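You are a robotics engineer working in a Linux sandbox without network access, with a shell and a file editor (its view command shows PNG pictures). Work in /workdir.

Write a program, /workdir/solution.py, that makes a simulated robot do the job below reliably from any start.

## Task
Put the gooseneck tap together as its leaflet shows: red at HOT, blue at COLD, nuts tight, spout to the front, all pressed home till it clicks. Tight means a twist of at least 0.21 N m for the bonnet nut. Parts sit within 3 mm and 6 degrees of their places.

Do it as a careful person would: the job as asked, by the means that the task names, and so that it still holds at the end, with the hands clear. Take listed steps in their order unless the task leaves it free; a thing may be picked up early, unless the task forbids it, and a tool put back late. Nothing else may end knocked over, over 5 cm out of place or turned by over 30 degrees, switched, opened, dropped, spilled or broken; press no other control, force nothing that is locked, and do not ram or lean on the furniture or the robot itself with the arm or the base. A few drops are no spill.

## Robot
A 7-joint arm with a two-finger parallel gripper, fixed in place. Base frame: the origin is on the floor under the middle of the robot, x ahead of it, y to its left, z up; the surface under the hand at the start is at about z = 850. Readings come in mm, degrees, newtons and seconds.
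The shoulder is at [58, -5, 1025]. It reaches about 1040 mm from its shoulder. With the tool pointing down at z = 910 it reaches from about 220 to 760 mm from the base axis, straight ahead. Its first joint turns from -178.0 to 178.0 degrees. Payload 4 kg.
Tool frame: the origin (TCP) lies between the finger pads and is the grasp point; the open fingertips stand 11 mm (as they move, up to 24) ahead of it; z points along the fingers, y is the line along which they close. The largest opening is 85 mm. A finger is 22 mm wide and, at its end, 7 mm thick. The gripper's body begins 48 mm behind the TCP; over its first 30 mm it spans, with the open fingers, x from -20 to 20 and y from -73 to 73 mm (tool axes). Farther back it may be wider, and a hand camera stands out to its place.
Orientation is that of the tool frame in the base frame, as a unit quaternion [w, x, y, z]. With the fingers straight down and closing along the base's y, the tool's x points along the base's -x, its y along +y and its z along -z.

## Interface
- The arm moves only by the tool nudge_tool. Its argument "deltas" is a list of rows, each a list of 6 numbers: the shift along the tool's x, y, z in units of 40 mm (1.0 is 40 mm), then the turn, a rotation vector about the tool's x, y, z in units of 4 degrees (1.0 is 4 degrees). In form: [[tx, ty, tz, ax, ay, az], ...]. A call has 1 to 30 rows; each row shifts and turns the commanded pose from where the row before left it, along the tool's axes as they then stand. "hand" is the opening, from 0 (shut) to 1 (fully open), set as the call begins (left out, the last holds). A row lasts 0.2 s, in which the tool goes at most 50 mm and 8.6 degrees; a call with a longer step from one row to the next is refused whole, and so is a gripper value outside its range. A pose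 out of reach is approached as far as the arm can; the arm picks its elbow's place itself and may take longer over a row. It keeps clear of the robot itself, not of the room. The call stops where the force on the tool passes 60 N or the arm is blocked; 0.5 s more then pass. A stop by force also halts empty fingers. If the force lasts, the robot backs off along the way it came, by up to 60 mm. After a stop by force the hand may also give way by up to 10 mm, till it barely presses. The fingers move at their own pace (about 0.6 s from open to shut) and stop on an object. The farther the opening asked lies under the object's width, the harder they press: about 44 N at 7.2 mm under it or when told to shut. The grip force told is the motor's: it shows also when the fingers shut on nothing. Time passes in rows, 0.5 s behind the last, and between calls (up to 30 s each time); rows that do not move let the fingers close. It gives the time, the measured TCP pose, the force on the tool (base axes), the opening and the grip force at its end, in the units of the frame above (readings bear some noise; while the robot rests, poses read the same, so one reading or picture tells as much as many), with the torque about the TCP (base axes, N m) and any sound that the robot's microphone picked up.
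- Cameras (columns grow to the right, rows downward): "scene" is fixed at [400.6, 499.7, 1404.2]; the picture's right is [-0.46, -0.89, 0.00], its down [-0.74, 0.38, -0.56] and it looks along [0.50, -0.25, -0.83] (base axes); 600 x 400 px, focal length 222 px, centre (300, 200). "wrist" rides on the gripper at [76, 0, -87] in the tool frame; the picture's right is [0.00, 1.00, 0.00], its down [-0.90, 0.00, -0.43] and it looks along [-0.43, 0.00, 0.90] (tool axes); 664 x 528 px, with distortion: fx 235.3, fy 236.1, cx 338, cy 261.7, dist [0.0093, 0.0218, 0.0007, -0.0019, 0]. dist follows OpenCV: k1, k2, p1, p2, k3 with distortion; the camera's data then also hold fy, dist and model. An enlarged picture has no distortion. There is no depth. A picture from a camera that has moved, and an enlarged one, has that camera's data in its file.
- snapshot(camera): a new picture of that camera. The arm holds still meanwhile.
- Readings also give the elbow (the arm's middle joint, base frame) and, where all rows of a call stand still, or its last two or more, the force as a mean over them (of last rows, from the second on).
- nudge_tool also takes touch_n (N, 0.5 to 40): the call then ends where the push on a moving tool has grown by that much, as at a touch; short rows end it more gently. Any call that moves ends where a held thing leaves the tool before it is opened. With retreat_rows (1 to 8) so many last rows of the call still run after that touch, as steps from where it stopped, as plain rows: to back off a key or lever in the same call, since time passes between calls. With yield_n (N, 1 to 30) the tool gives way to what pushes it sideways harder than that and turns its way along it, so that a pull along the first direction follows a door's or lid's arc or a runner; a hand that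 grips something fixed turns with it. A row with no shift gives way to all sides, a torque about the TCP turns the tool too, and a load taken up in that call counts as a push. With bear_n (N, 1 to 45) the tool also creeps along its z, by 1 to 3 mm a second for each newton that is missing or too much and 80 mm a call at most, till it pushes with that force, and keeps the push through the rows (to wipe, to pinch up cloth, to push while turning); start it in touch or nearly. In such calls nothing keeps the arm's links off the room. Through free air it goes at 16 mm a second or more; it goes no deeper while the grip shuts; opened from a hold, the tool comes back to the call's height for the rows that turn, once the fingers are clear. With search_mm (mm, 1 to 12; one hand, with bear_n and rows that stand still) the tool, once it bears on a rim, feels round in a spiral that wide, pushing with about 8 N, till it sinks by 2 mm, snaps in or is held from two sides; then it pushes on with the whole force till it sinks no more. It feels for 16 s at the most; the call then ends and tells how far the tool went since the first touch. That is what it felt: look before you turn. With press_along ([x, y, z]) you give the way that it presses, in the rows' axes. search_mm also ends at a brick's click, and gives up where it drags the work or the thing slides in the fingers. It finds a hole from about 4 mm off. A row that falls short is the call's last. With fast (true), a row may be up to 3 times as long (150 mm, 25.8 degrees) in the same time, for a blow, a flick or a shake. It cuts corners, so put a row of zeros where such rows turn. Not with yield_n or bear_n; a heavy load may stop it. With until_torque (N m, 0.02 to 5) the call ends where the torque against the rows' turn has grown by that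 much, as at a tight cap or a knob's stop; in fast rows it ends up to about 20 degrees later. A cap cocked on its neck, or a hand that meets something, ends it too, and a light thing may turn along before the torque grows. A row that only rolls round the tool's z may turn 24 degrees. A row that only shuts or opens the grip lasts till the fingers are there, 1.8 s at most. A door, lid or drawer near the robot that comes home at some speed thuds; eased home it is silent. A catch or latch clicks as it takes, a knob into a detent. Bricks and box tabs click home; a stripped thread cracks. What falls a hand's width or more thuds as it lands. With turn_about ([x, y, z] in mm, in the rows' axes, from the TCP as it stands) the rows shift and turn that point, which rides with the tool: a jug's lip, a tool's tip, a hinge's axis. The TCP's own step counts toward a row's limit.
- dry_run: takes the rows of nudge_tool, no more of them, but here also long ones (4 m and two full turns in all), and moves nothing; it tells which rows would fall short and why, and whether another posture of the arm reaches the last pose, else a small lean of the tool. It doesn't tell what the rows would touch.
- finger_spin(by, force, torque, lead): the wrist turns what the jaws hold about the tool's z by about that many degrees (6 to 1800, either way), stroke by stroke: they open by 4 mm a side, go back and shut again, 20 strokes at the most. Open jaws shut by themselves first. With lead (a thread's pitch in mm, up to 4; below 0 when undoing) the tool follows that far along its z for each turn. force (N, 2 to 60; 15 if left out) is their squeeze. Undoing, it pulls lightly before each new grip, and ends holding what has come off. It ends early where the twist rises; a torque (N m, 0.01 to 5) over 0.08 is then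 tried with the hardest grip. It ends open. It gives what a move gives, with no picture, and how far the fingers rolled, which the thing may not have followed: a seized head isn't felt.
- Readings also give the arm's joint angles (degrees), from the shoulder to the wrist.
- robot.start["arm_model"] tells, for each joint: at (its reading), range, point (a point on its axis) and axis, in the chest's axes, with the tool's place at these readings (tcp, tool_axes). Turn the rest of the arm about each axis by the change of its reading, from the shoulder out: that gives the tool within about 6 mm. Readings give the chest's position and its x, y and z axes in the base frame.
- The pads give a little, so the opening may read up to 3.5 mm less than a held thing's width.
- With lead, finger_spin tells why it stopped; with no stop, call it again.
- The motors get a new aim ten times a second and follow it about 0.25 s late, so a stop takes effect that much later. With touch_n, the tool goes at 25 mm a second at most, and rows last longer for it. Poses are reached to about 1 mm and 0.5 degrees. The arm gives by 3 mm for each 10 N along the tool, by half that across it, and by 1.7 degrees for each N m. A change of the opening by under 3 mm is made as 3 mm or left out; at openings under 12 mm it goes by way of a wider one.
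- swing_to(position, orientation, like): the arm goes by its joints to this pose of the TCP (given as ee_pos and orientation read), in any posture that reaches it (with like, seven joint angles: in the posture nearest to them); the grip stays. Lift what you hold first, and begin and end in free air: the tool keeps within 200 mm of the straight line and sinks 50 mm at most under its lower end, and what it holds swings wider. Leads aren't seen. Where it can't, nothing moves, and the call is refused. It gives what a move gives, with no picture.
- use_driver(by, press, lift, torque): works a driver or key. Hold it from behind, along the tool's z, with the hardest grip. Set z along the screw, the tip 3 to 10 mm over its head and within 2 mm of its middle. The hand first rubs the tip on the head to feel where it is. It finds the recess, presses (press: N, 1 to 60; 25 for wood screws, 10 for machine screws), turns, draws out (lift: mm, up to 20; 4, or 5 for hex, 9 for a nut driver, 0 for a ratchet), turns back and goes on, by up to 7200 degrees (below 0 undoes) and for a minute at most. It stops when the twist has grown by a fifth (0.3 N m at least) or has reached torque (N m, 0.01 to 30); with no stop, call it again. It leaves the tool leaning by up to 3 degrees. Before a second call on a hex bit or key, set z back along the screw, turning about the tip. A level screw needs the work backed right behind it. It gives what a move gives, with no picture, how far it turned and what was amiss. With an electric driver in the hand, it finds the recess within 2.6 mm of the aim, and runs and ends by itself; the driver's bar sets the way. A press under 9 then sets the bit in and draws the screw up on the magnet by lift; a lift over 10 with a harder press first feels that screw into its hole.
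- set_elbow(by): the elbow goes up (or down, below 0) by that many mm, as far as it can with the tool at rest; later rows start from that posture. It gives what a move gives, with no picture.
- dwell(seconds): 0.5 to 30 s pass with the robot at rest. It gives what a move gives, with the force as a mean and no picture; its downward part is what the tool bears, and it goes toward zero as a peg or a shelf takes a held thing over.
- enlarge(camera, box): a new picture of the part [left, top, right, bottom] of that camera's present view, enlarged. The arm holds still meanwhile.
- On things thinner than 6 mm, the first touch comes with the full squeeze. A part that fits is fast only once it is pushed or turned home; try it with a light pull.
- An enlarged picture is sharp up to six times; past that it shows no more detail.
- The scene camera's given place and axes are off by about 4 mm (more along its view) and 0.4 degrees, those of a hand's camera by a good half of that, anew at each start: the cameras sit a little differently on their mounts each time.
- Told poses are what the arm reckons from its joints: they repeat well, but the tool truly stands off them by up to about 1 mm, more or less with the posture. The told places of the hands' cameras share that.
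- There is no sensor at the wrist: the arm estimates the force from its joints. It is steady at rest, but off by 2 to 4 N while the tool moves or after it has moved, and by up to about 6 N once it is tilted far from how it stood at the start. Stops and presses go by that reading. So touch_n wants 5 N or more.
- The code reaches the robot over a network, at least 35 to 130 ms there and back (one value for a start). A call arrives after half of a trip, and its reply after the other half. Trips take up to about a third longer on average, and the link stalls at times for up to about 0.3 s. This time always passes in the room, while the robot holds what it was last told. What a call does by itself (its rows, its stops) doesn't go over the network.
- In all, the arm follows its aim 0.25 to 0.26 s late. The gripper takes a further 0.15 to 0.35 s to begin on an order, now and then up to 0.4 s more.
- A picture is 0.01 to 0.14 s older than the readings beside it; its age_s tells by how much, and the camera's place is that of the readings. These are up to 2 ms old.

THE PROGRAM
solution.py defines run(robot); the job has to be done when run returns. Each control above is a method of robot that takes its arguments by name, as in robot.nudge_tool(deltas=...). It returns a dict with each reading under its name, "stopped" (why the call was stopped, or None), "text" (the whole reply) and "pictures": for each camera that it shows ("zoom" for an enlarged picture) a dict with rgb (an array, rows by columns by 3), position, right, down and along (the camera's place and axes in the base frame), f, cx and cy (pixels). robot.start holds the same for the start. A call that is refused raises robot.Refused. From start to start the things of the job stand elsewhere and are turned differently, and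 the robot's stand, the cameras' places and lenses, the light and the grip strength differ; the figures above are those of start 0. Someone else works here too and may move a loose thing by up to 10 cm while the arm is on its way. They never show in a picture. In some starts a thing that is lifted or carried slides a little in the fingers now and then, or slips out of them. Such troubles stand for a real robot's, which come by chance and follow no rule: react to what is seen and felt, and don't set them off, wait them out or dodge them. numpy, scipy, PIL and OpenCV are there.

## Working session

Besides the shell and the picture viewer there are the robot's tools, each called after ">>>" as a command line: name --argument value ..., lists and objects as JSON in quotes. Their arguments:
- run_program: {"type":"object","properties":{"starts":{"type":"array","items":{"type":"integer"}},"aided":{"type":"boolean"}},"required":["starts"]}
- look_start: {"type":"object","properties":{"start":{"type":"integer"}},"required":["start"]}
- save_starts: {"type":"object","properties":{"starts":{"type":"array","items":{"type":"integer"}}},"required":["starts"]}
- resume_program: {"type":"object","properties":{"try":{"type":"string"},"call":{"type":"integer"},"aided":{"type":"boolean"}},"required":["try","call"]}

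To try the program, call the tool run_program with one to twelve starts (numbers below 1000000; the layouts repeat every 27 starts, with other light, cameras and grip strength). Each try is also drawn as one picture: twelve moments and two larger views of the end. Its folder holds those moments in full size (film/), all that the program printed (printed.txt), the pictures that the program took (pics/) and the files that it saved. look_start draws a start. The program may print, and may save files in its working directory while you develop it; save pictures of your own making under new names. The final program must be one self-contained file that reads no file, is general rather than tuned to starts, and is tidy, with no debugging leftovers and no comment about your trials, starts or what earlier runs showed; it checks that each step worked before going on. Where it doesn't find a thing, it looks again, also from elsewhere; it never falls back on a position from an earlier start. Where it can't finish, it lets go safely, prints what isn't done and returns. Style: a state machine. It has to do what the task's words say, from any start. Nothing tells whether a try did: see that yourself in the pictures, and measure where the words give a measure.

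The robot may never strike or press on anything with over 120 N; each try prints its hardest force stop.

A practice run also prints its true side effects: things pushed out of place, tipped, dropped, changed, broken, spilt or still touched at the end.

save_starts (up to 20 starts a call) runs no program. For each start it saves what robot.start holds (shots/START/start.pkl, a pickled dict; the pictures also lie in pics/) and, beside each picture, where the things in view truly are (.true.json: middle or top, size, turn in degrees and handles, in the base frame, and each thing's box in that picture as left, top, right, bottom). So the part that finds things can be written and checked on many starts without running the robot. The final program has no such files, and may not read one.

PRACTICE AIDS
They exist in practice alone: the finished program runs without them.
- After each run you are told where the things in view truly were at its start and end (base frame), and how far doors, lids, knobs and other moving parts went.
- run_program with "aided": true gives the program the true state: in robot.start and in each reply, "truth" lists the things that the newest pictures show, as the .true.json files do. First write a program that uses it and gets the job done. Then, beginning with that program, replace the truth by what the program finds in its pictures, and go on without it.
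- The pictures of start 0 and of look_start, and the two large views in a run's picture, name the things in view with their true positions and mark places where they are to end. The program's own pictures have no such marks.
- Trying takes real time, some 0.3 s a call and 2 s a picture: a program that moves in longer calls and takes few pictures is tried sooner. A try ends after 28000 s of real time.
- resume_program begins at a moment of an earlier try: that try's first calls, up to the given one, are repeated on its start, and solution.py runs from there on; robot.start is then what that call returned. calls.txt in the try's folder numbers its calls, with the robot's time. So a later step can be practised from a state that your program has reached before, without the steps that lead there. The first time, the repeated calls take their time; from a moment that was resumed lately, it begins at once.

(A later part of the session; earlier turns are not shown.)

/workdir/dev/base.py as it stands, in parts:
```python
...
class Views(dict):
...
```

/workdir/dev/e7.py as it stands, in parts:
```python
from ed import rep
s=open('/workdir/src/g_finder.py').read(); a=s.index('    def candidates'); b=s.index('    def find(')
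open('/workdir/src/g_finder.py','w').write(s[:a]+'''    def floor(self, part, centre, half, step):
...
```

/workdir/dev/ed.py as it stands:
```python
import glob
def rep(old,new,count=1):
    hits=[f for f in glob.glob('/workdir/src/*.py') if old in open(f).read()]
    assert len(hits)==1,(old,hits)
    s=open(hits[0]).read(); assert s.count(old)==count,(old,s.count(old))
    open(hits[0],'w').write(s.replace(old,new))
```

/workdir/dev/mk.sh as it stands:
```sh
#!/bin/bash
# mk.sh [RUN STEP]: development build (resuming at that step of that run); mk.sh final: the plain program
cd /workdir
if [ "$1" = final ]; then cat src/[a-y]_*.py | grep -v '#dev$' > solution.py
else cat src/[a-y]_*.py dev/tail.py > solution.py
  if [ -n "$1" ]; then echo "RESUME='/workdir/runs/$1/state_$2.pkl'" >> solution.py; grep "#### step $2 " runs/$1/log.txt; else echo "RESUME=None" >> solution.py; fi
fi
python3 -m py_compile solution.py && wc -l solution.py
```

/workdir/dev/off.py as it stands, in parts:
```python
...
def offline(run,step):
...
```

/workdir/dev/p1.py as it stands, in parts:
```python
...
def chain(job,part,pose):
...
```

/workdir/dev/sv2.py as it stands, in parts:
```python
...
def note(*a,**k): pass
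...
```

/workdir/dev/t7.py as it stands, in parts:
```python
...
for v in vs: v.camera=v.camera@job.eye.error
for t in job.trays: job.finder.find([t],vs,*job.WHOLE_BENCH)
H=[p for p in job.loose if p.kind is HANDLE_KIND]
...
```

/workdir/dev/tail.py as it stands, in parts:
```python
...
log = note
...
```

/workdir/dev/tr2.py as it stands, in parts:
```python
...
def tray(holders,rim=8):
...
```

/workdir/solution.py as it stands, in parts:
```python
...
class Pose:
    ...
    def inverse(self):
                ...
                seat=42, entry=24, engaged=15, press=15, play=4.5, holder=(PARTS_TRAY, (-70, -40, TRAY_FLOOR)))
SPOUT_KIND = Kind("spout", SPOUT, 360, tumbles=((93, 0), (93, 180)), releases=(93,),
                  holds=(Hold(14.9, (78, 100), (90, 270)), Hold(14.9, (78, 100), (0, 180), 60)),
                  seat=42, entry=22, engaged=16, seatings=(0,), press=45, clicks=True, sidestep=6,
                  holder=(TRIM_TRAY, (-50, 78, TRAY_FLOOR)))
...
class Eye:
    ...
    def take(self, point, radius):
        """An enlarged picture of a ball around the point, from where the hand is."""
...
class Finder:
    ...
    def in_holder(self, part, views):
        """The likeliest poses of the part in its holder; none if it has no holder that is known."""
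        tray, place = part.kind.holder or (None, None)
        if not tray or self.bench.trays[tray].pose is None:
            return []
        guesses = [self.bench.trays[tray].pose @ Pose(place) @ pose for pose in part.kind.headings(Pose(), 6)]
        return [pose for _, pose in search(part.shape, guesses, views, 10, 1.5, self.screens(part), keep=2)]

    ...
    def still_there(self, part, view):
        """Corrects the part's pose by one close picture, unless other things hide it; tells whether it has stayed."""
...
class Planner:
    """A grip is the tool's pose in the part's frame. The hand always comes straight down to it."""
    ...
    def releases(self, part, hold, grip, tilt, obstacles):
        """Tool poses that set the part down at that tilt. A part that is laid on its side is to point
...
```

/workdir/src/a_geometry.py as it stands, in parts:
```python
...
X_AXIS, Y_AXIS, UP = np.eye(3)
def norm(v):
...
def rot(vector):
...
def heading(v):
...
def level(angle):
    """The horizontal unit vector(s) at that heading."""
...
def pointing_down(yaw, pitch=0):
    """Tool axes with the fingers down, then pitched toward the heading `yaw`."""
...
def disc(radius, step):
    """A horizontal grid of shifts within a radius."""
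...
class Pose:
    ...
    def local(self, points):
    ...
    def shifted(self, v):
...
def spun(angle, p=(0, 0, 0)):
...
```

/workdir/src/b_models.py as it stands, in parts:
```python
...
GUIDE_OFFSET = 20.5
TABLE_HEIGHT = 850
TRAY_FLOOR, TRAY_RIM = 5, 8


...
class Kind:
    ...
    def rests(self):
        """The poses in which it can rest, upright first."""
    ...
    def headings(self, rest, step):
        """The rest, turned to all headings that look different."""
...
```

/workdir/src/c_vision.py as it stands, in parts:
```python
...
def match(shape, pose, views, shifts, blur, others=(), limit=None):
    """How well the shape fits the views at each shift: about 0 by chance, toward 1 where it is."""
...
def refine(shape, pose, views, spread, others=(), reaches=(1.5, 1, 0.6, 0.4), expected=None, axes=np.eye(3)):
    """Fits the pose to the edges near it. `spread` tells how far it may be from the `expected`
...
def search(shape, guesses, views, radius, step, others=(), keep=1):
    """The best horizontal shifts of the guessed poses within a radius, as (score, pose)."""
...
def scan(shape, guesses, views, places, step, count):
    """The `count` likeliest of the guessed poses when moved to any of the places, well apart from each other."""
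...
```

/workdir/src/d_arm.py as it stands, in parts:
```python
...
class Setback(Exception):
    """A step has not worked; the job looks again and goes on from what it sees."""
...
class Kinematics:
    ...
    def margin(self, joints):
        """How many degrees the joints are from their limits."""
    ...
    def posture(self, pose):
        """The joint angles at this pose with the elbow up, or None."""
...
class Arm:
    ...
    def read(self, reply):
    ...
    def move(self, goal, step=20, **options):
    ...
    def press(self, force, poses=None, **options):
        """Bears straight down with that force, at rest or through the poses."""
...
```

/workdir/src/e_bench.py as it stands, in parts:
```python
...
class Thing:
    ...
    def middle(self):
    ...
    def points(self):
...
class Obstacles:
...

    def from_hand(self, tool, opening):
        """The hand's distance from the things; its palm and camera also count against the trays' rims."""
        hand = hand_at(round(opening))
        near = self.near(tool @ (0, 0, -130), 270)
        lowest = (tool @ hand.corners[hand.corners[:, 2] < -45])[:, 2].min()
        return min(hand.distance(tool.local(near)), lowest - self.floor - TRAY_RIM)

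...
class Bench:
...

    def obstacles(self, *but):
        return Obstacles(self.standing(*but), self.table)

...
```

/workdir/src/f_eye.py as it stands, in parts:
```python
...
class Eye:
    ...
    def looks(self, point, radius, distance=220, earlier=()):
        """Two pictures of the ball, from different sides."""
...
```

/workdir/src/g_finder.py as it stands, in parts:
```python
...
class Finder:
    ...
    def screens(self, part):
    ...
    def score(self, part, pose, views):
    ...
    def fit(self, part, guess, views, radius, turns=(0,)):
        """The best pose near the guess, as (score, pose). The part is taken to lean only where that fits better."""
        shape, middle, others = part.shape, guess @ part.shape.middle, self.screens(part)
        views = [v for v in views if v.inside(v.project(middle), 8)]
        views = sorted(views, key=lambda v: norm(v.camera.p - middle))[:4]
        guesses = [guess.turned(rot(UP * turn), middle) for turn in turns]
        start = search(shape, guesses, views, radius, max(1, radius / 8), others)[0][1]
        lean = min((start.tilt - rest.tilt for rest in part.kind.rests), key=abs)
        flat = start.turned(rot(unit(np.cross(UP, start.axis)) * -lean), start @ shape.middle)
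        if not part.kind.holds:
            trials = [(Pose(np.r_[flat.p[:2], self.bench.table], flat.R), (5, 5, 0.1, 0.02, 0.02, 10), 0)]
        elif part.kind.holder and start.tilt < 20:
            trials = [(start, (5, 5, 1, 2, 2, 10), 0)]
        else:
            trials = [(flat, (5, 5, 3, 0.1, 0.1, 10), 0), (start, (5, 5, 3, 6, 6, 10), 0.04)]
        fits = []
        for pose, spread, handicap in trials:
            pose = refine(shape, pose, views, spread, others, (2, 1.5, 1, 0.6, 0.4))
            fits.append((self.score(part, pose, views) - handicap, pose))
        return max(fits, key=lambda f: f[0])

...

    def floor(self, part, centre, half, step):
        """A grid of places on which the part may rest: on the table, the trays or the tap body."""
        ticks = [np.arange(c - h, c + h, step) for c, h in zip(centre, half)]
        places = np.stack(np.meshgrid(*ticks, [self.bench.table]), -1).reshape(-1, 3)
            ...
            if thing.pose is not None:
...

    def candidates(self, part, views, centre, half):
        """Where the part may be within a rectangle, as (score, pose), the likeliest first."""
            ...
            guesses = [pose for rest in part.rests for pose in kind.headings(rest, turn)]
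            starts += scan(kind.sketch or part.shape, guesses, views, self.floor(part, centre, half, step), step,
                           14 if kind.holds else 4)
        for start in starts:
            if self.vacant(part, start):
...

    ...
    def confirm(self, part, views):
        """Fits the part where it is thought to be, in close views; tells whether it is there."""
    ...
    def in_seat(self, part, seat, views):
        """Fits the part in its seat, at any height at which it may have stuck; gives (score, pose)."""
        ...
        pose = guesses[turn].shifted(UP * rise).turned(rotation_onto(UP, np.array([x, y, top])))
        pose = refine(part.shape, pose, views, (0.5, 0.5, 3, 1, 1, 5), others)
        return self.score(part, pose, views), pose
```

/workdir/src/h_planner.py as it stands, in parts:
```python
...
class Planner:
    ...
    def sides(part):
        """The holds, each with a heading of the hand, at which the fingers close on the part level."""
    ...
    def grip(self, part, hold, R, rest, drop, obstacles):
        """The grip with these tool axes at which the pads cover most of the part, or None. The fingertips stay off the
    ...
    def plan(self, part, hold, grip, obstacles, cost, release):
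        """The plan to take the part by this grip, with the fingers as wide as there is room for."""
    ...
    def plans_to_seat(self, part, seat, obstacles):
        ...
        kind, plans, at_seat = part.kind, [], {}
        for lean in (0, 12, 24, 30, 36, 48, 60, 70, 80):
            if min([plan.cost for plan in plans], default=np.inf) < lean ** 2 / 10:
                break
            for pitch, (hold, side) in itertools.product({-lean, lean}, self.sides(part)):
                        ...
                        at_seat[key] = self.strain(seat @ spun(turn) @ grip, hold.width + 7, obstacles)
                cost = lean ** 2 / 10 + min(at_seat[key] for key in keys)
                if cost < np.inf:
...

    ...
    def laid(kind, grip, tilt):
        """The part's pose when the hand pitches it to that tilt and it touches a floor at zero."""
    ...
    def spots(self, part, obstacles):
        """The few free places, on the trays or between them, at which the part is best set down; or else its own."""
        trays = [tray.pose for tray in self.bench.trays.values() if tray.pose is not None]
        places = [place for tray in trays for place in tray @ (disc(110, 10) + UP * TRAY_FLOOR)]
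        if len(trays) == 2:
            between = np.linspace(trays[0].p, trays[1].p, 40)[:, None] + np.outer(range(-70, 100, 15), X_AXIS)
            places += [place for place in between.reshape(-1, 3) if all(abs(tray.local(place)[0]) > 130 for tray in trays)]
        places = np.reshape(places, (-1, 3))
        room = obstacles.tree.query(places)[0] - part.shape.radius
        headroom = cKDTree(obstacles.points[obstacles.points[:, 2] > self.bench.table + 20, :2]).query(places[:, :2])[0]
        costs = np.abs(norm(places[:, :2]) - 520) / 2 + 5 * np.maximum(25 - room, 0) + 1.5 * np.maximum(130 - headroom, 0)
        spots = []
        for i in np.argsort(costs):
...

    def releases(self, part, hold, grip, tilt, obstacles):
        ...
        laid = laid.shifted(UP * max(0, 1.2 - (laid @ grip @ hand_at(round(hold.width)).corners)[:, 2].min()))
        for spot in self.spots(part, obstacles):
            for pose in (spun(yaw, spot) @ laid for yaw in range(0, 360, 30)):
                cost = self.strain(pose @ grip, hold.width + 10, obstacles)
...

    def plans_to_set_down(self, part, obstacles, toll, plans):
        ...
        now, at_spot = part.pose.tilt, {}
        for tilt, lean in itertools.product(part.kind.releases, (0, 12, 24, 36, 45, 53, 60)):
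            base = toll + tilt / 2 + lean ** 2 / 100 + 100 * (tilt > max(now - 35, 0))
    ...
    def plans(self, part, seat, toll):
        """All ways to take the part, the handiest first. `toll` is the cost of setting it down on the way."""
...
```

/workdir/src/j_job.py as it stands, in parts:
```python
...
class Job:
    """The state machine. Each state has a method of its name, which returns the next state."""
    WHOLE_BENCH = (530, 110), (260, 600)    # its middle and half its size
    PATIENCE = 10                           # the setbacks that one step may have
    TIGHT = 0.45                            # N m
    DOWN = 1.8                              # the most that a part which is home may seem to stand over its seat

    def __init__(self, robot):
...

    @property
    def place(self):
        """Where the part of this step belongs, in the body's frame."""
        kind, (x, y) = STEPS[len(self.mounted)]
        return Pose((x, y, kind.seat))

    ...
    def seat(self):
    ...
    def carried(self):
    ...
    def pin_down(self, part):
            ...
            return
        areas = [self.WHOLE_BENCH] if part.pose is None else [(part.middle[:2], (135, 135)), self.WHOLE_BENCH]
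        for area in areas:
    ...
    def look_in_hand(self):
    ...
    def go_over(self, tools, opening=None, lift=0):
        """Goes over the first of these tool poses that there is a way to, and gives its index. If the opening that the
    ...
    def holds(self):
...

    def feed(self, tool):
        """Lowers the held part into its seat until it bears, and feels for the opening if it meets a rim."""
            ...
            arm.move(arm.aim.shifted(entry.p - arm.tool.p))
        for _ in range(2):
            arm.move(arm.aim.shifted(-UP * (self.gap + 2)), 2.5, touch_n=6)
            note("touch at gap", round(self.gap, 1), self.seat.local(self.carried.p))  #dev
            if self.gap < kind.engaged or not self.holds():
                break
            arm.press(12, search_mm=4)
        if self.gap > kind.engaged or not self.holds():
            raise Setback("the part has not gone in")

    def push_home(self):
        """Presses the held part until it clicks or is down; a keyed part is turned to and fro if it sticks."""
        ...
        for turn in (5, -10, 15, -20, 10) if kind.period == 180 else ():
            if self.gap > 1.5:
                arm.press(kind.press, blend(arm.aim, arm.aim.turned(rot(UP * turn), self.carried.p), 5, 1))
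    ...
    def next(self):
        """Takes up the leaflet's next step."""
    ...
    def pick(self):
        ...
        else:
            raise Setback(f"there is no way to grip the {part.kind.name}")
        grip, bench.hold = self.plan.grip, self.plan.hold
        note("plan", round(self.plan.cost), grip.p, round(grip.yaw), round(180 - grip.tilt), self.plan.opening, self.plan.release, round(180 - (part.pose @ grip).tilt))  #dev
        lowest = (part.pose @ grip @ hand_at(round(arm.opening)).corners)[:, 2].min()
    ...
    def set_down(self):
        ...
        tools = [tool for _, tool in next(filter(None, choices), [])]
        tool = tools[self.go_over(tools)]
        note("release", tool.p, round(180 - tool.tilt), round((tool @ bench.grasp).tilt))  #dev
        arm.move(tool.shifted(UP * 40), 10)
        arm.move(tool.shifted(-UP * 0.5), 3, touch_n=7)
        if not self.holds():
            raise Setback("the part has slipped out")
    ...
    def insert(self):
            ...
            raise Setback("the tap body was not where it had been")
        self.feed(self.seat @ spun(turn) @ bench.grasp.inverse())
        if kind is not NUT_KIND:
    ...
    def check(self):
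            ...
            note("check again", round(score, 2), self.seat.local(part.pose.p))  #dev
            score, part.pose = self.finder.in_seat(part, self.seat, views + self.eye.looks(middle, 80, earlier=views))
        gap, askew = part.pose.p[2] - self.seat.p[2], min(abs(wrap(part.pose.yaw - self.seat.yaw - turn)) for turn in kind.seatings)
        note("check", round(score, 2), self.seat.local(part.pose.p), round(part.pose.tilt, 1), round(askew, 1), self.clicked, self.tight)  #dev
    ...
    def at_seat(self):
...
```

```bash
cd /workdir/dev; cat > t10.py <<'EOF'
from off import *
job=offline('021_start34',11); part=job.part; part.upright=False; P=job.planner; hold=part.kind.holds[0]
part.pose=Pose((337.8,-34.9,850))@part.kind.rests[-1]; obs=job.bench.obstacles(part)
print(job.body.pose.local(part.middle), job.body.pose.yaw, part.foot, job.bench.table)
for pitch in (180,174,168,-174,-168):
  for side in range(0,360,6):
    R=pointing_down(side,pitch); rest=P.laid(part.kind,Pose((0,0,0),R),180).shifted(-UP*1.2)
    g=P.grip(part,hold,R,rest,7,obs)
    if g is None: continue
    t=part.pose@g; m=min(P.kinematics.margin(P.kinematics.posture(t.shifted(UP*r))) for r in (0,85)); room=[round(obs.from_hand(t.shifted(UP*r),hold.width+7)) for r in (0,20,45,80)]
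    if min(room)>-2: print(pitch,side,round(t.yaw),g.p,round(m),room)
EOF
python3 t10.py
```

```text
[63.6  57.63  7.42] -187.33027552067813 [337.8 -34.9 850. ] 850.0752447688633
180 288 72 [  1.85  -5.71 -11.01] 9 [-1, 4, 19, 26]
180 294 66 [  2.85  -6.39 -11.01] 9 [0, 3, 20, 28]
180 300 60 [  4.5   -7.79 -11.01] 9 [2, 3, 20, 30]
174 78 -78 [ -2.16 -10.18 -12.04] 12 [4, 4, 8, 22]
174 84 -84 [ -0.87  -8.32 -11.75] 11 [4, 4, 13, 22]
174 90 -90 [ -0.    -6.37 -11.96] 11 [4, 4, 17, 22]
174 96 -96 [  0.56  -5.35 -12.07] 10 [4, 4, 18, 23]
174 102 -102 [  1.32  -6.23 -11.96] 9 [3, 4, 20, 25]
174 108 -108 [  2.58  -7.95 -11.75] 9 [2, 4, 19, 28]
174 114 -114 [  3.83  -8.59 -12.15] 8 [2, 4, 12, 25]
-174 258 -258 [ -2.16 -10.18 -12.04] 12 [4, 4, 8, 22]
-174 264 -264 [ -0.87  -8.32 -11.75] 11 [4, 4, 13, 22]
-174 270 -270 [ -0.    -6.37 -11.96] 11 [4, 4, 17, 22]
-174 276 84 [  0.56  -5.35 -12.07] 10 [4, 4, 18, 23]
-174 282 78 [  1.32  -6.23 -11.96] 9 [4, 4, 20, 25]
-174 288 72 [  2.58  -7.95 -11.75] 9 [4, 4, 22, 29]
-174 294 66 [  3.83  -8.59 -12.15] 8 [3, 4, 22, 31]
```

```bash
cd /workdir; python3 - <<'EOF'
import glob,re
for f in sorted(glob.glob('runs/019*/log.txt')+glob.glob('runs/02[01]*/log.txt')):
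    L=open(f).read().split('\n'); out=[]; name=''
    for i,l in enumerate(L):
        if '== INSERT' in l: name=l.split('INSERT ')[1].split()[-1][:4]
        if 'touch at gap' in l:
            F=lambda s:[float(x) for x in re.search(r'F=\[([^]]*)\]',s)[1].split()]
            prev=next(x for x in L[i-2::-1] if 'F=[' in x)
            out.append(f"{name} {l.split('gap ')[1].split()[0]}:{F(L[i-1])[2]-F(prev)[2]:.0f}"+('s' if 'search' in prev else ''))
    print(f[5:16],' '.join(out))
EOF
```

```text
019_start0/ cart 21.1:0 cart 21.1:-1 nut 4.8:0 nut 7.8:-1 cove -0.2:1 cove 0.2:4 rod 0.4:3 spou 1.3:2 hand 1.9:1 hand 1.7:2
019_start14 cart 21.8:1 cart 22.2:-2 nut 4.9:-2 nut 7.2:1 cove 0.0:4 cove 2.1:1
019_start23 cart 20.9:0 cart 20.8:-1 nut 4.7:1 nut 4.6:1 cove 0.4:2 cove -0.0:5 rod 0.5:4 spou 0.9:1 hand 1.8:4 hand 1.5:2 butt 1.4:1 butt 4.2:-0 butt 1.4:4s
019_start26 cart 21.5:1 cart 21.0:-0 nut 4.3:0 nut 4.6:1
020_start0/ cart 17.5:-1 cart 20.6:-2 nut 8.1:-1 nut 8.1:-0 cove 0.1:3 cove 0.2:4 rod 0.4:4 spou 1.6:5 hand 1.8:2 hand 1.3:5 butt 1.8:2 butt 1.4:1
020_start14 cart 21.7:0 cart 21.5:1 nut 7.9:0 nut 7.8:0 cove 1.7:0 cove 4.6:1 rod 0.6:4 spou 22.8:2 spou 2.4:-0s hand 1.6:1 hand 2.5:1 butt 2.0:1 butt 1.4:4
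020_start26 cart 20.2:-1 cart 20.8:0 nut 4.6:0 nut 4.3:0 cove -0.5:4 cove -0.3:1 rod -0.0:4 spou 0.6:4 hand 1.2:4 hand 1.2:3 butt 1.0:4 butt 0.9:1
020_start7/ cart 21.9:1 cart 21.5:-2 nut 4.8:2 nut 7.8:2 cove 0.4:4 cove 0.4:1 rod 0.5:6 spou 1.2:2 hand 1.3:2 hand 1.5:0 butt 1.5:0
021_start28 cart 20.9:2 cart 16.4:-1 nut 4.1:-0 nut 4.5:1 cove 0.5:3 cove -0.1:3 rod -0.4:2 spou 1.1:2 hand 1.1:4 hand 1.6:3 butt 1.4:0 butt 4.2:2 butt 0.4:3s
021_start29 cart 16.6:1 cart 22.2:-1 nut 4.5:2 nut 15.3:3 nut 3.8:-7s cove 0.3:4 cove 0.2:-0 rod -0.0:5 spou 1.3:4 hand 1.5:1 hand 1.4:2 butt 3.9:-0 butt 1.3:4s butt 3.2:0
021_start30 cart 17.2:0 cart 21.3:2 nut 4.7:-0 nut 4.9:0 cove -0.1:2 cove 29.9:-0 cove -1.8:2s
021_start31 cart 21.8:2 cart 21.8:-1 nut 4.5:0 nut 4.8:2 cove 0.7:3 cove 0.6:4 rod 0.1:5 spou 1.1:3 hand 1.7:2 hand 1.8:1 butt 1.2:3 butt 1.3:5
021_start32 cart 22.0:2 cart 21.6:2
021_start34 cart 18.5:-7 cart 21.8:2 nut 5.0:-1 nut 4.6:-1 cove 0.7:1 cove 0.7:2 rod 0.3:1 spou 1.0:2 hand 2.3:1 hand 2.0:2 butt 1.1:0
```

```bash
cd /workdir/dev; cat > /tmp/e.py <<'EOF'
from ed import rep
rep('''        for _ in range(2):
            arm.move(arm.aim.shifted(-UP * (self.gap + 2)), 2.5, touch_n=6)
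            note("touch at gap", round(self.gap, 1), self.seat.local(self.carried.p))  #dev
            if self.gap < kind.engaged or not self.holds():
                break
            arm.press(12, search_mm=4)
        if self.gap > kind.engaged or not self.holds():
            raise Setback("the part has not gone in")
''','''        for _ in range(6):
            before = self.gap
            arm.move(arm.aim.shifted(-UP * (before + 2)), 2.5, touch_n=6)
            note("touch at gap", round(self.gap, 1), self.seat.local(self.carried.p))  #dev
            if not self.holds():
                break
            if self.gap < kind.engaged:
                return
            if self.gap > before - 2:    # only a touch that stops it twice is a rim
                arm.press(12, search_mm=4)
        raise Setback("the part has not gone in")
''')
rep("for _ in range(6):\n            before = self.gap","for _ in range(5):\n            before = self.gap")
rep('''        pose = refine(part.shape, pose, views, (0.5, 0.5, 3, 1, 1, 5), others)
        return self.score(part, pose, views), pose
''','''        pose = refine(part.shape, pose, views, (0.5, 0.5, 3, 1, 1, 5), others)
        return self.score(part, pose, views), pose

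    def on_seat(self, part, seat, views):
        """Fits the part as it may be perched askew over its seat; gives (score, pose)."""
        kind, others, found = part.kind, self.screens(part), []
        shifts = np.vstack([disc(9, 1.5) + UP * rise for rise in np.arange(0, kind.entry + 6, 1.5)])
        leans = [np.eye(3)] + [rot(level(side) * tilt) for tilt in (8, 16, 26) for side in range(0, 360, 45)]
        for lean, turned in itertools.product(leans, kind.headings(Pose(), 12 if kind.period < 360 else 30)):
            guess = (seat @ turned).turned(lean, seat @ turned @ part.shape.middle)
            scores = match(part.shape, guess, views, shifts, 0.8, others, 60)
            found.append((scores.max(), guess.shifted(shifts[scores.argmax()])))
        poses = [refine(part.shape, pose, views, (3, 3, 3, 6, 6, 6), others, (2, 1.5, 1, 0.6, 0.4))
                 for _, pose in sorted(found, key=lambda f: -f[0])[:5]]
        return max(((self.score(part, pose, views), pose) for pose in poses), key=lambda f: f[0])
''')
rep('''            score, part.pose = self.finder.in_seat(part, self.seat, views + self.eye.looks(middle, 80, earlier=views))
''','''            views += self.eye.looks(middle, 80, earlier=views)
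            score, part.pose = self.finder.in_seat(part, self.seat, views)
        if score < Finder.FOUND:
            score, part.pose = max((score, part.pose), self.finder.on_seat(part, self.seat, views), key=lambda f: f[0])
''')
rep('''            fits.append((self.score(part, pose, views) - handicap, pose))
''','''            handicap += 0.18 * (self.bench.outside(pose @ shape.middle) > 20)    # where other things may look like it
            fits.append((self.score(part, pose, views) - handicap, pose))
''')
rep('''    def obstacles(self, *but):
''','''    def outside(self, points):
        """How far the points are outside of the working area: the trays, and the strip between them."""
        trays = [tray.pose.p[:2] for tray in self.trays.values() if tray.pose is not None]
        if len(trays) < 2:
            return np.zeros(points.shape[:-1])
        return np.abs(points[..., None, :2] - np.linspace(*trays, 30)).max(-1).min(-1) - 125

    def floor(self, centre, half, step, *raised):
        """A grid of places on the table, or on whichever of the trays and the `raised` (thing, length, width, height)
        stands there."""
        ticks = [np.arange(c - h, c + h, step) for c, h in zip(centre, half)]
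        places = np.stack(np.meshgrid(*ticks, [self.table]), -1).reshape(-1, 3)
        for thing, length, width, height in [(tray, 130, 125, TRAY_FLOOR) for tray in self.trays.values()] + list(raised):
            if thing.pose is not None:
                places[(np.abs(thing.pose.local(places))[:, :2] < (length, width)).all(1), 2] = self.table + height
        return places

    def obstacles(self, *but):
''')
s=open('/workdir/src/g_finder.py').read()
a=s.index('    def floor('); b=s.index('    def candidates(')
s=s[:a]+s[b:]
open('/workdir/src/g_finder.py','w').write(s)
rep('''            starts += scan(kind.sketch or part.shape, guesses, views, self.floor(part, centre, half, step), step,
                           14 if kind.holds else 4)
''','''            raised = [] if part.upright else [(self.body, 95, 45, 28), (self.body, 78, 26, 40)]
            places = self.bench.floor(centre, half, step, *raised)
            starts += scan(kind.sketch or part.shape, guesses, views, places, step, 14 if kind.holds else 4)
''')
rep('''        trays = [tray.pose for tray in self.bench.trays.values() if tray.pose is not None]
        places = [place for tray in trays for place in tray @ (disc(110, 10) + UP * TRAY_FLOOR)]
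        if len(trays) == 2:
            between = np.linspace(trays[0].p, trays[1].p, 40)[:, None] + np.outer(range(-70, 100, 15), X_AXIS)
            places += [place for place in between.reshape(-1, 3) if all(abs(tray.local(place)[0]) > 130 for tray in trays)]
        places = np.reshape(places, (-1, 3))
        room = obstacles.tree.query(places)[0] - part.shape.radius
        headroom = cKDTree(obstacles.points[obstacles.points[:, 2] > self.bench.table + 20, :2]).query(places[:, :2])[0]
        costs = np.abs(norm(places[:, :2]) - 520) / 2 + 5 * np.maximum(25 - room, 0) + 1.5 * np.maximum(130 - headroom, 0)
''','''        places = self.bench.floor(*WHOLE_BENCH, 10)
        places = places[self.bench.outside(places) < -45]
        room = obstacles.apart(places, 0) - part.shape.radius
        costs = np.abs(norm(places[:, :2]) - 520) / 2 + 5 * np.maximum(25 - room, 0)
        costs += 1.5 * np.maximum(130 - obstacles.apart(places, 20), 0) + 30 * (places[:, 2] == self.bench.table)
''')
rep('''    def from_hand(self, tool, opening):
''','''    def apart(self, places, height):
        """How far the places are, seen from above, from all that stands higher than that over the floor."""
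        return cKDTree(self.points[self.points[:, 2] > self.floor + height, :2]).query(places[:, :2])[0]

    def from_hand(self, tool, opening):
''')
rep('''    WHOLE_BENCH = (530, 110), (260, 600)    # its middle and half its size
    PATIENCE = 10                           # the setbacks that one step may have
    TIGHT = 0.45                            # N m
    DOWN = 1.8                              # the most that a part which is home may seem to stand over its seat
''','''    PATIENCE = 10    # the setbacks that one step may have
    TIGHT = 0.45     # N m
    DOWN = 1.8       # the most that a part which is home may seem to stand over its seat
''')
rep("self.WHOLE_BENCH","WHOLE_BENCH",5)
rep('''TABLE_HEIGHT = 850
''','''TABLE_HEIGHT = 850
WHOLE_BENCH = (530, 110), (260, 600)    # the middle and half the size of the area in which things are looked for
''')
rep("for lean in (0, 12, 24, 30, 36, 48, 60, 70, 80):","for lean in (0, 6, 12, 24, 30, 36, 48, 60, 70, 80):")
rep('''            if min([plan.cost for plan in plans], default=np.inf) < lean ** 2 / 10:
''','''            base = lean ** 2 / 10 + 10 * (lean > 0)
            if min([plan.cost for plan in plans], default=np.inf) < base:
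''')
rep("cost = lean ** 2 / 10 + min(at_seat[key] for key in keys)","cost = base + min(at_seat[key] for key in keys)")
rep("(0, 12, 24, 36, 45, 53, 60)","(0, 6, 12, 24, 36, 45, 53, 60)")
EOF
PYTHONPATH=. python3 /tmp/e.py; sed -i 's/job.WHOLE_BENCH/WHOLE_BENCH/' *.py; python3 p1.py; cat > t11.py <<'EOF'
from off import *
job=offline('021_start30',5); V=Views('021_start30'); part=job.part; vs=[V[n] for n in (213,215,217,220)]
t=time.time(); s,p=job.finder.on_seat(part,job.seat,vs); print(s,p@part.shape.middle,p.tilt,time.time()-t)
part.pose=p
for q in job.planner.plans(part,job.seat,50)[:3]: print(round(q.cost),q.release,round(180-q.grip.tilt),round(180-(part.pose@q.grip).tilt),q.opening)
job=offline('021_start31',11); V=Views('021_start31'); part=job.part; part.upright=False; part.pose=Pose((436,74,850))
job.finder.confirm(part,[V[426],V[428]])
from p1 import chain
print(chain(job,part,part.pose))
EOF
python3 t11.py
```

```text
180>180 c279 l6 | 180>90 c136 l45 | 90>0 c213 l36 | 0>None c28 l0  (6s)
180>90 c145 l36 | 90>45 c114 l24 | 0>None c13 l0  (13s)
0.6664528339211775 [588.83 123.57 935.36] 17.896166071089414 4.350407600402832
2 None 0 18 56.9
3 None 0 18 56.9
confirm cold button 0.76 [436.   72.3 857.7] 70.4 50.7 
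51>0 c64 l24 | 0>None c22 l0  (3s)
```

```bash
cd /workdir/dev; cat > /tmp/e.py <<'EOF'
from ed import rep
rep('''            handicap += 0.18 * (self.bench.outside(pose @ shape.middle) > 20)    # where other things may look like it
''','''            if part.kind.holds and self.bench.outside(pose @ shape.middle) > 20:
                handicap += 0.18    # for there, unknown things may look like it
''')
EOF
PYTHONPATH=. python3 /tmp/e.py; cat > p4.py <<'EOF'
from p1 import *
rng=np.random.default_rng(int(sys.argv[1]))
runs=['021_start28','021_start29','021_start31','020_start0','020_start26','020_start14']
for step in map(int,sys.argv[2:]):
  for k in range(1,4):
   for rep in range(3):
    run=runs[rng.integers(len(runs))]; job=offline(run,step); part=job.part
    if k>=len(part.kind.rests): break
    pl=job.bench.floor(*WHOLE_BENCH,10); obs=job.bench.obstacles(part)
    pl=pl[(job.bench.outside(pl)<0)]
    while True:
        pose=spun(rng.uniform(0,360),pl[rng.integers(len(pl))])@part.kind.rests[k]
        if obs.apart(pose@part.shape.surface,0).min()>4: break
    print(part.kind.name[-6:],run[-7:],(pose@part.shape.middle).round()[:2],round(heading(pose.axis)),chain(job,part,pose),flush=True)
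EOF
(timeout 560 python3 p4.py 1 0 2 6 7 10 > o1.txt 2>&1 &) ; timeout 560 python3 p4.py 2 4 8 > o2.txt 2>&1; sleep 20; cat o1.txt o2.txt
```

```text
tridge start31 [450. 470.] 52 90>90 c231 l6 | 90>0 c92 l45 | 0>None c0 l0  (8s)
tridge start14 [620.  70.] -62 90>90 c201 l12 | 90>0 c92 l45 | 0>None c0 l0  (6s)
tridge start29 [520. 450.] 10 90>90 c196 l6 | 90>0 c93 l45 | 0>None c0 l0  (5s)
et nut _start0 [ 470. -120.] 145 90>45 c119 l12 | 0>None c12 l0  (10s)
et nut start14 [ 450. -110.] 94 90>45 c114 l24 | 0>None c11 l0  (15s)
et nut start28 [450.  70.] 100 90>45 c114 l24 | 0>None c12 l0  (16s)
et nut start26 [ 450. -100.] -11 180>90 c155 l45 | 90>45 c114 l24 | 0>None c12 l0  (19s)
et nut start31 [490. 430.] -139 180>90 c138 l45 | 90>45 c114 l24 | 0>None c13 l0  (31s)
et nut start26 [670. 500.] -170 180>90 c164 l53 | 90>45 c114 l24 | 0>None c12 l0  (19s)
ll rod start31 [ 420. -160.] -129 86>None c105 l61  (1s)
ll rod start26 [530. 600.] -176 86>None c92 l61  (1s)
ll rod start26 [670. 220.] 53 86>85.5 c199 l12 | 86>None c90 l61  (10s)
 cover start14 [600. 270.] -158 93>20 c93 l24 | 0>None c0 l0  (5s)
 cover start29 [570. 450.] -12 NONE  (3s)
 cover start26 [570. 520.] -81 93>20 c88 l36 | 0>None c0 l0  (4s)
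 cover start14 [600. 150.] -146 131>93 c112 l12 | 93>20 c88 l36 | 0>None c0 l0  (14s)
 cover start31 [610. 290.] -61 131>93 c105 l24 | 93>20 c88 l36 | 0>None c0 l0  (19s)
 cover start31 [ 430. -180.] -107 131>93 c106 l24 | 93>20 c88 l36 | 0>None c0 l0  (19s)
 cover _start0 [ 520. -140.] 7 180>93 c135 l45 | 93>20 c88 l36 | 0>None c0 l0  (13s)
 cover start14 [600.  90.] -179 180>93 c138 l36 | 93>20 c88 l36 | 0>None c0 l0  (16s)
 cover start14 [420. 190.] 15 180>93 c137 l36 | 93>20 c88 l36 | 0>None c0 l0  (15s)
handle start26 [ 540. -170.] -78 40>None c22 l40  (0s)
handle start28 [590. 310.] 40 40>0 c69 l0 | 0>None c8 l0  (2s)
handle start28 [500. -90.] -7 40>0 c67 l24 | 0>None c7 l0  (2s)
handle start31 [550. 580.] 53 145>180 c250 l46 | 180>77 c154 l45 | 40>None c7 l40  (5s)
handle start29 [520. 370.] 159 145>77 c122 l12 | 40>0 c60 l24 | 0>None c6 l0  (6s)
handle start29 [560. 530.] -157 145>77 c132 l12 | 40>0 c60 l24 | 0>None c6 l0  (4s)
handle start26 [480. -80.] 164 180>77 c157 l45 | 40>None c7 l40  (4s)
handle start28 [470. 180.] -35 180>77 c172 l53 | 40>0 c67 l0 | 0>None c8 l0  (8s)
handle start14 [550. 450.] -74 180>77 c144 l45 | 40>None c7 l40  (5s)
```

```bash
cd /workdir/dev; pkill -f p4.py; sed -i 's/^    while True:/    for _ in range(300):/; s/if obs.apart(pose@part.shape.surface,0).min()>4: break/if obs.tree.query(pose@part.shape.surface)[0].min()>4: break/' p4.py; (timeout 400 python3 p4.py 3 7 7 10 > o1.txt 2>&1 &) ; cat > t10.py <<'EOF'
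from off import *
job=offline('021_start29',4); part=job.part; part.upright=False; P=job.planner; hold=part.kind.holds[0]
part.pose=spun(-12,(570,450,855))@part.kind.rests[1]; obs=job.bench.obstacles(part)
print([(p.kind.name,p.middle.round()) for p in job.loose[:3]])
for pitch in (93,81,69,57,48,40,33,105,117,129,138):
 for sg in (1,-1):
  for h,side in P.sides(part):
    R=pointing_down(side,sg*pitch); rest=P.laid(part.kind,Pose((0,0,0),R),93).shifted(-UP*1.2)
    g=P.grip(part,hold,R,rest,7,obs)
    if g is None: continue
    t=part.pose@g; m=min(P.kinematics.margin(P.kinematics.posture(t.shifted(UP*r))) for r in (0,85)); room=[round(obs.from_hand(t.shifted(UP*r),hold.width+7)) for r in (0,20,45,80)]
    print(sg*pitch,round(side),round(t.yaw),g.p,round(max(m,-9)),room)
EOF
python3 t10.py; sleep 100; cat o1.txt
```

```text
[('bell cover', array([582., 511., 877.])), ('bell cover', array([570., 450., 877.])), ('pull rod', array([462., 511., 894.]))]
93 360 -12 [-14.08   0.    19.26] 4 [-1, 6, 25, 54]
-93 180 -192 [-14.19   0.    21.26] 3 [-1, 6, 25, 54]
81 360 -12 [-13.98   0.    23.21] -9 [-1, 6, 24, 52]
-81 180 -192 [-13.98   0.    23.21] -9 [-1, 6, 24, 52]
69 360 -12 [-13.22   0.    26.07] -9 [-1, 5, 22, 51]
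-69 180 -192 [-13.22   0.    26.07] -9 [-1, 5, 22, 51]
57 360 -12 [-11.87   0.    28.71] -9 [-1, 4, 21, 49]
-57 180 -192 [-11.87   0.    28.71] -9 [-1, 4, 19, 33]
48 360 -12 [-8.66  0.   28.8 ] -9 [-3, -3, 3, 28]
-48 180 -192 [-8.66  0.   28.8 ] -9 [-3, -3, 3, 12]
40 360 -12 [-6.85  0.   29.16] -9 [-3, -3, -3, -3]
-40 180 -192 [-6.85  0.   29.16] -9 [-4, -3, -3, -3]
33 360 -12 [-5.26  0.   29.1 ] -9 [-1, -2, -3, -3]
-33 180 -192 [-5.26  0.   29.1 ] -9 [-20, -2, -3, -3]
105 360 -12 [-13.67   0.    17.34] 27 [-1, 6, 24, 53]
-105 180 -192 [-13.67   0.    17.34] 27 [-1, 6, 24, 53]
117 360 -12 [-12.61   0.    14.57] 41 [-1, 5, 23, 51]
-117 180 -192 [-12.61   0.    14.57] 41 [-1, 5, 23, 51]
129 360 -12 [-9.84  0.   13.04] 52 [-1, 3, 15, 43]
-129 180 -192 [-9.84  0.   13.04] 52 [-1, 3, 20, 48]
138 360 -12 [-7.13  0.   13.08] 58 [-1, 2, 9, 23]
-138 180 -192 [-7.13  0.   13.08] 58 [-1, 2, 18, 46]
spout start26 [600. 500.] -72 93>93 c316 l45 | 93>93 c258 l0 | 93>93 c378 l0 | 93>93 c498 l0 | 93>93 c618 l0 | 93>93 c738 l0 | LOOP  (35s)
spout _start0 [390. 170.] -82 93>93 c261 l12 | 93>None c224 l57  (17s)
spout start31 [420. 110.] 79 93>93 c259 l6 | 93>93 c257 l0 | 93>93 c376 l0 | 93>93 c496 l0 | 93>93 c616 l0 | 93>93 c736 l0 | LOOP  (24s)
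```

```bash
cd /workdir/dev; cat o1.txt | tail -n +4; pkill -f p4.py; cat > t10.py <<'EOF'
from off import *
for run in ('020_start26','021_start31','021_start28','021_start29','020_start14','020_start7'):
  job=offline(run,7); part=job.part; part.upright=False; P=job.planner; hold=part.kind.holds[1]
  obs=job.bench.obstacles(part); print(run,job.body.pose.p.round(),round(job.body.pose.yaw))
  for k in (1,2):
    part.pose=spun(90,(500,-100,855))@part.kind.rests[k]; out=[]
    for pitch in (30,36,48,60,-30,-36,-48,-60):
      for h,side in P.sides(part):
        R=pointing_down(side,pitch)
        g=P.grip(part,h,R,Pose(-UP*h.span[0]),0,Obstacles([],850))
        if g is None: continue
        t=job.seat@g; m=min(P.kinematics.margin(P.kinematics.posture(t.shifted(UP*r))) for r in (0,85)); room=min(round(obs.from_hand(t.shifted(UP*r),hold.width+7)) for r in (0,20,45,80))
        t=part.pose@g
        out.append(f'{pitch}:{max(m,-9):.0f}/{room}/{Obstacles([],850).from_hand(t,22):.0f}')
    print('  ',*out)
EOF
python3 t10.py
```

```text
spout start26 [490. 270.] 37 93>93 c259 l0 | 93>93 c258 l0 | 93>93 c378 l0 | 93>93 c498 l0 | 93>93 c618 l0 | 93>93 c738 l0 | LOOP  (38s)
spout start14 [450. 470.] 61 93>93 c259 l0 | 93>None c224 l57  (7s)
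spout start14 [ 480. -240.] 133 93>93 c259 l0 | 93>None c224 l57  (7s)
020_start26 [540. 127. 850.] -182
   36:-9/4/26 48:-9/3/43 60:-9/0/55 -36:-9/4/-18 -48:-9/3/10 -60:-9/0/37
   36:21/4/26 48:10/3/43 60:-1/1/55 -36:21/4/-18 -48:10/3/10 -60:-1/1/37
021_start31 [517. 209. 850.] -204
   36:-9/4/26 48:-9/3/43 60:-9/-11/55 -36:-9/4/-18 -48:-9/3/10 -60:-9/-11/37
   36:34/4/26 48:29/3/43 60:24/1/55 -36:34/4/-18 -48:29/3/10 -60:24/1/37
021_start28 [576.  83. 850.] -236
   36:-1/4/26 48:-9/3/43 60:-9/1/55 -36:-1/4/-18 -48:-9/3/10 -60:-9/1/37
   36:40/4/26 48:39/3/43 60:36/1/55 -36:40/4/-18 -48:39/3/10 -60:36/1/37
021_start29 [583. 109. 849.] -104
   36:-4/4/26 48:-9/3/43 60:-9/1/55 -36:-4/4/-18 -48:-9/3/10 -60:-9/1/37
   36:41/4/26 48:40/3/43 60:37/1/55 -36:41/4/-18 -48:40/3/10 -60:37/1/37
020_start14 [508. 145. 850.] 81
   36:37/4/26 48:35/3/43 60:32/1/55 -36:37/4/-18 -48:35/3/10 -60:32/1/37
   36:5/4/26 48:-3/3/43 60:-9/1/55 -36:5/4/-18 -48:-3/3/10 -60:-9/1/37
020_start7 [409.  13. 850.] -187
   36:-1/4/26 48:-9/3/43 60:-9/1/55 -36:-1/4/-18 -48:-9/3/10 -60:-9/1/37
   36:0/4/26 48:-9/3/43 60:-9/1/55 -36:0/4/-18 -48:-9/3/10 -60:-9/1/37
```

```bash
cd /workdir/dev; cat > /tmp/e.py <<'EOF'
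from ed import rep
rep("tumbles=((93, 0), (93, 180)), releases=(93,),","tumbles=((93, 0), (93, 180)), releases=(0, 93),")
rep('''        for spot in self.spots(part, obstacles):
''','''        if part.kind.holder and tilt == 0:
            holder = self.bench.holder(part)
            laid, spots = Pose(R=laid.R), [holder.p] if holder else []
        else:
            spots = self.spots(part, obstacles)
        for spot in spots:
''')
rep('''    def outside(self, points):
''','''    def holder(self, part):
        """The pose of the holder in which the part is kept; None if it has none that is known."""
        tray, place = part.kind.holder or (None, None)
        return tray and self.trays[tray].pose and self.trays[tray].pose @ Pose(place)

    def outside(self, points):
''')
rep('''        tray, place = part.kind.holder or (None, None)
        if not tray or self.bench.trays[tray].pose is None:
            return []
        guesses = [self.bench.trays[tray].pose @ Pose(place) @ pose for pose in part.kind.headings(Pose(), 6)]
''','''        holder = self.bench.holder(part)
        guesses = [holder @ pose for pose in part.kind.headings(Pose(), 6) if holder]
''')
rep('''        arm.move(tool.shifted(UP * 40), 10)
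        arm.move(tool.shifted(-UP * 0.5), 3, touch_n=7)
''','''        if part.kind.holder and (tool @ bench.grasp).tilt < 20:
            self.look_in_hand()
            self.finder.still_there(bench.trays[part.kind.holder[0]], self.eye.take(bench.holder(part).p, 70))
            self.feed(spun(self.carried.yaw, bench.holder(part).p))
        else:
            arm.move(tool.shifted(UP * 40), 10)
            arm.move(tool.shifted(-UP * 0.5), 3, touch_n=7)
''')
s=open('/workdir/src/j_job.py').read()
a=s.index('    def feed('); b=s.index('    def push_home(')
s=s[:a]+'''    def feed(self, goal, aside=np.zeros(3)):
        """Lowers the held part toward that pose until it bears, and feels for the opening if it meets a rim."""
        kind, arm, tool = self.part.kind, self.arm, goal @ self.bench.grasp.inverse()
        arm.move(tool.shifted(aside + UP * max(self.gap(goal), kind.entry + 15)))
        if not arm.move(tool.shifted(aside + UP * (kind.entry + 4)), 5, touch_n=8):
            raise Setback("something is in the way over the seat")
        entry = tool.shifted(UP * (kind.entry + 3))
        arm.move(entry)
        note("at entry", goal.local(self.carried.p), round(self.carried.tilt, 1))  #dev
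        if norm((entry.p - arm.tool.p)[:2]) > 0.5:
            arm.move(arm.aim.shifted(entry.p - arm.tool.p))
        for _ in range(5):
            before = self.gap(goal)
            arm.move(arm.aim.shifted(-UP * (before + 2)), 2.5, touch_n=6)
            note("touch at gap", round(self.gap(goal), 1), goal.local(self.carried.p))  #dev
            if not self.holds():
                break
            if self.gap(goal) < kind.engaged:
                return
            if self.gap(goal) > before - 2:    # only a touch that stops it twice is a rim
                arm.press(12, search_mm=4)
        raise Setback("the part has not gone in")

'''+s[b:]
open('/workdir/src/j_job.py','w').write(s)
rep('''    @property
    def gap(self):
        """How far the held part is over its seat."""
        return self.carried.p[2] - self.seat.p[2]
''','''    def gap(self, goal):
        """How far the held part is over that pose."""
        return self.carried.p[2] - goal.p[2]
''')
rep("if self.gap > 1.5:","if self.gap(self.seat) > 1.5:")
rep("round(self.gap, 1)","round(self.gap(self.seat), 1)",2)
rep("self.feed(self.seat @ spun(turn) @ bench.grasp.inverse())","self.feed(self.seat @ spun(turn), self.body.pose.R @ aside.p)")
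rep("tool = tools[self.go_over(tools)]","tool = tools[self.go_over(tools, lift=40)]")
rep('''        else:
            raise Setback(f"there is no way to grip the {part.kind.name}")
''','''        else:
            if not self.at_seat():
                self.part = next((twin for twin in self.loose if twin.kind is part.kind and twin is not part), part)
            raise Setback(f"there is no way to grip the {part.kind.name}")
''')
EOF
PYTHONPATH=. python3 /tmp/e.py; cat >> tail.py <<'EOF'
LAY = {}
_plans = Planner.plans
def _plans2(self, part, seat, toll):
    """practice: lay a part gently on its side first"""
    if part.kind.name not in LAY: return _plans(self, part, seat, toll)
    tilt, out, obs = LAY.pop(part.kind.name), [], self.bench.obstacles(part)
    for pitch, (hold, side) in itertools.product((36, -45, -53), self.sides(part)):
        if part.kind is SPOUT_KIND and side % 180: continue
        R = pointing_down(side, pitch)
        g = self.grip(part, hold, R, self.laid(part.kind, Pose((0, 0, 0), R), tilt).shifted(-UP * 1.2), 7, obs)
        if g is not None: out.append(self.plan(part, hold, g, obs, 0, tilt))
    out = sorted((p for p in out if p.cost < np.inf), key=lambda p: p.cost)
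    return [p for p in out[:8] if self.releases(part, p.hold, p.grip, tilt, obs)] or _plans(self, part, seat, toll)
Planner.plans = _plans2
EOF
cd ..; dev/mk.sh 021_start28 4; echo 'LAY={"bell cover":93,"pull rod":85.5,"spout":93,"cross handle":77}' >> solution.py; cd dev; timeout 200 python3 p4.py 3 7
```

```text
[147 938s] #### step 4 after call 147
1995 solution.py
spout start26 [600. 500.] -72 93>0 c166 l60 | 0>None c5 l0  (1s)
spout _start0 [390. 170.] -82 93>0 c186 l36 | 0>None c7 l0  (1s)
spout start31 [420. 110.] 79 93>0 c165 l36 | 0>None c7 l0  (0s)
spout start26 [490. 270.] 37 93>93 c259 l0 | 93>0 c156 l45 | 0>None c5 l0  (4s)
spout start14 [450. 470.] 61 93>93 c259 l0 | 93>0 c153 l45 | 0>None c11 l0  (4s)
spout start14 [ 480. -240.] 133 93>0 c171 l36 | 0>None c8 l0  (0s)
```

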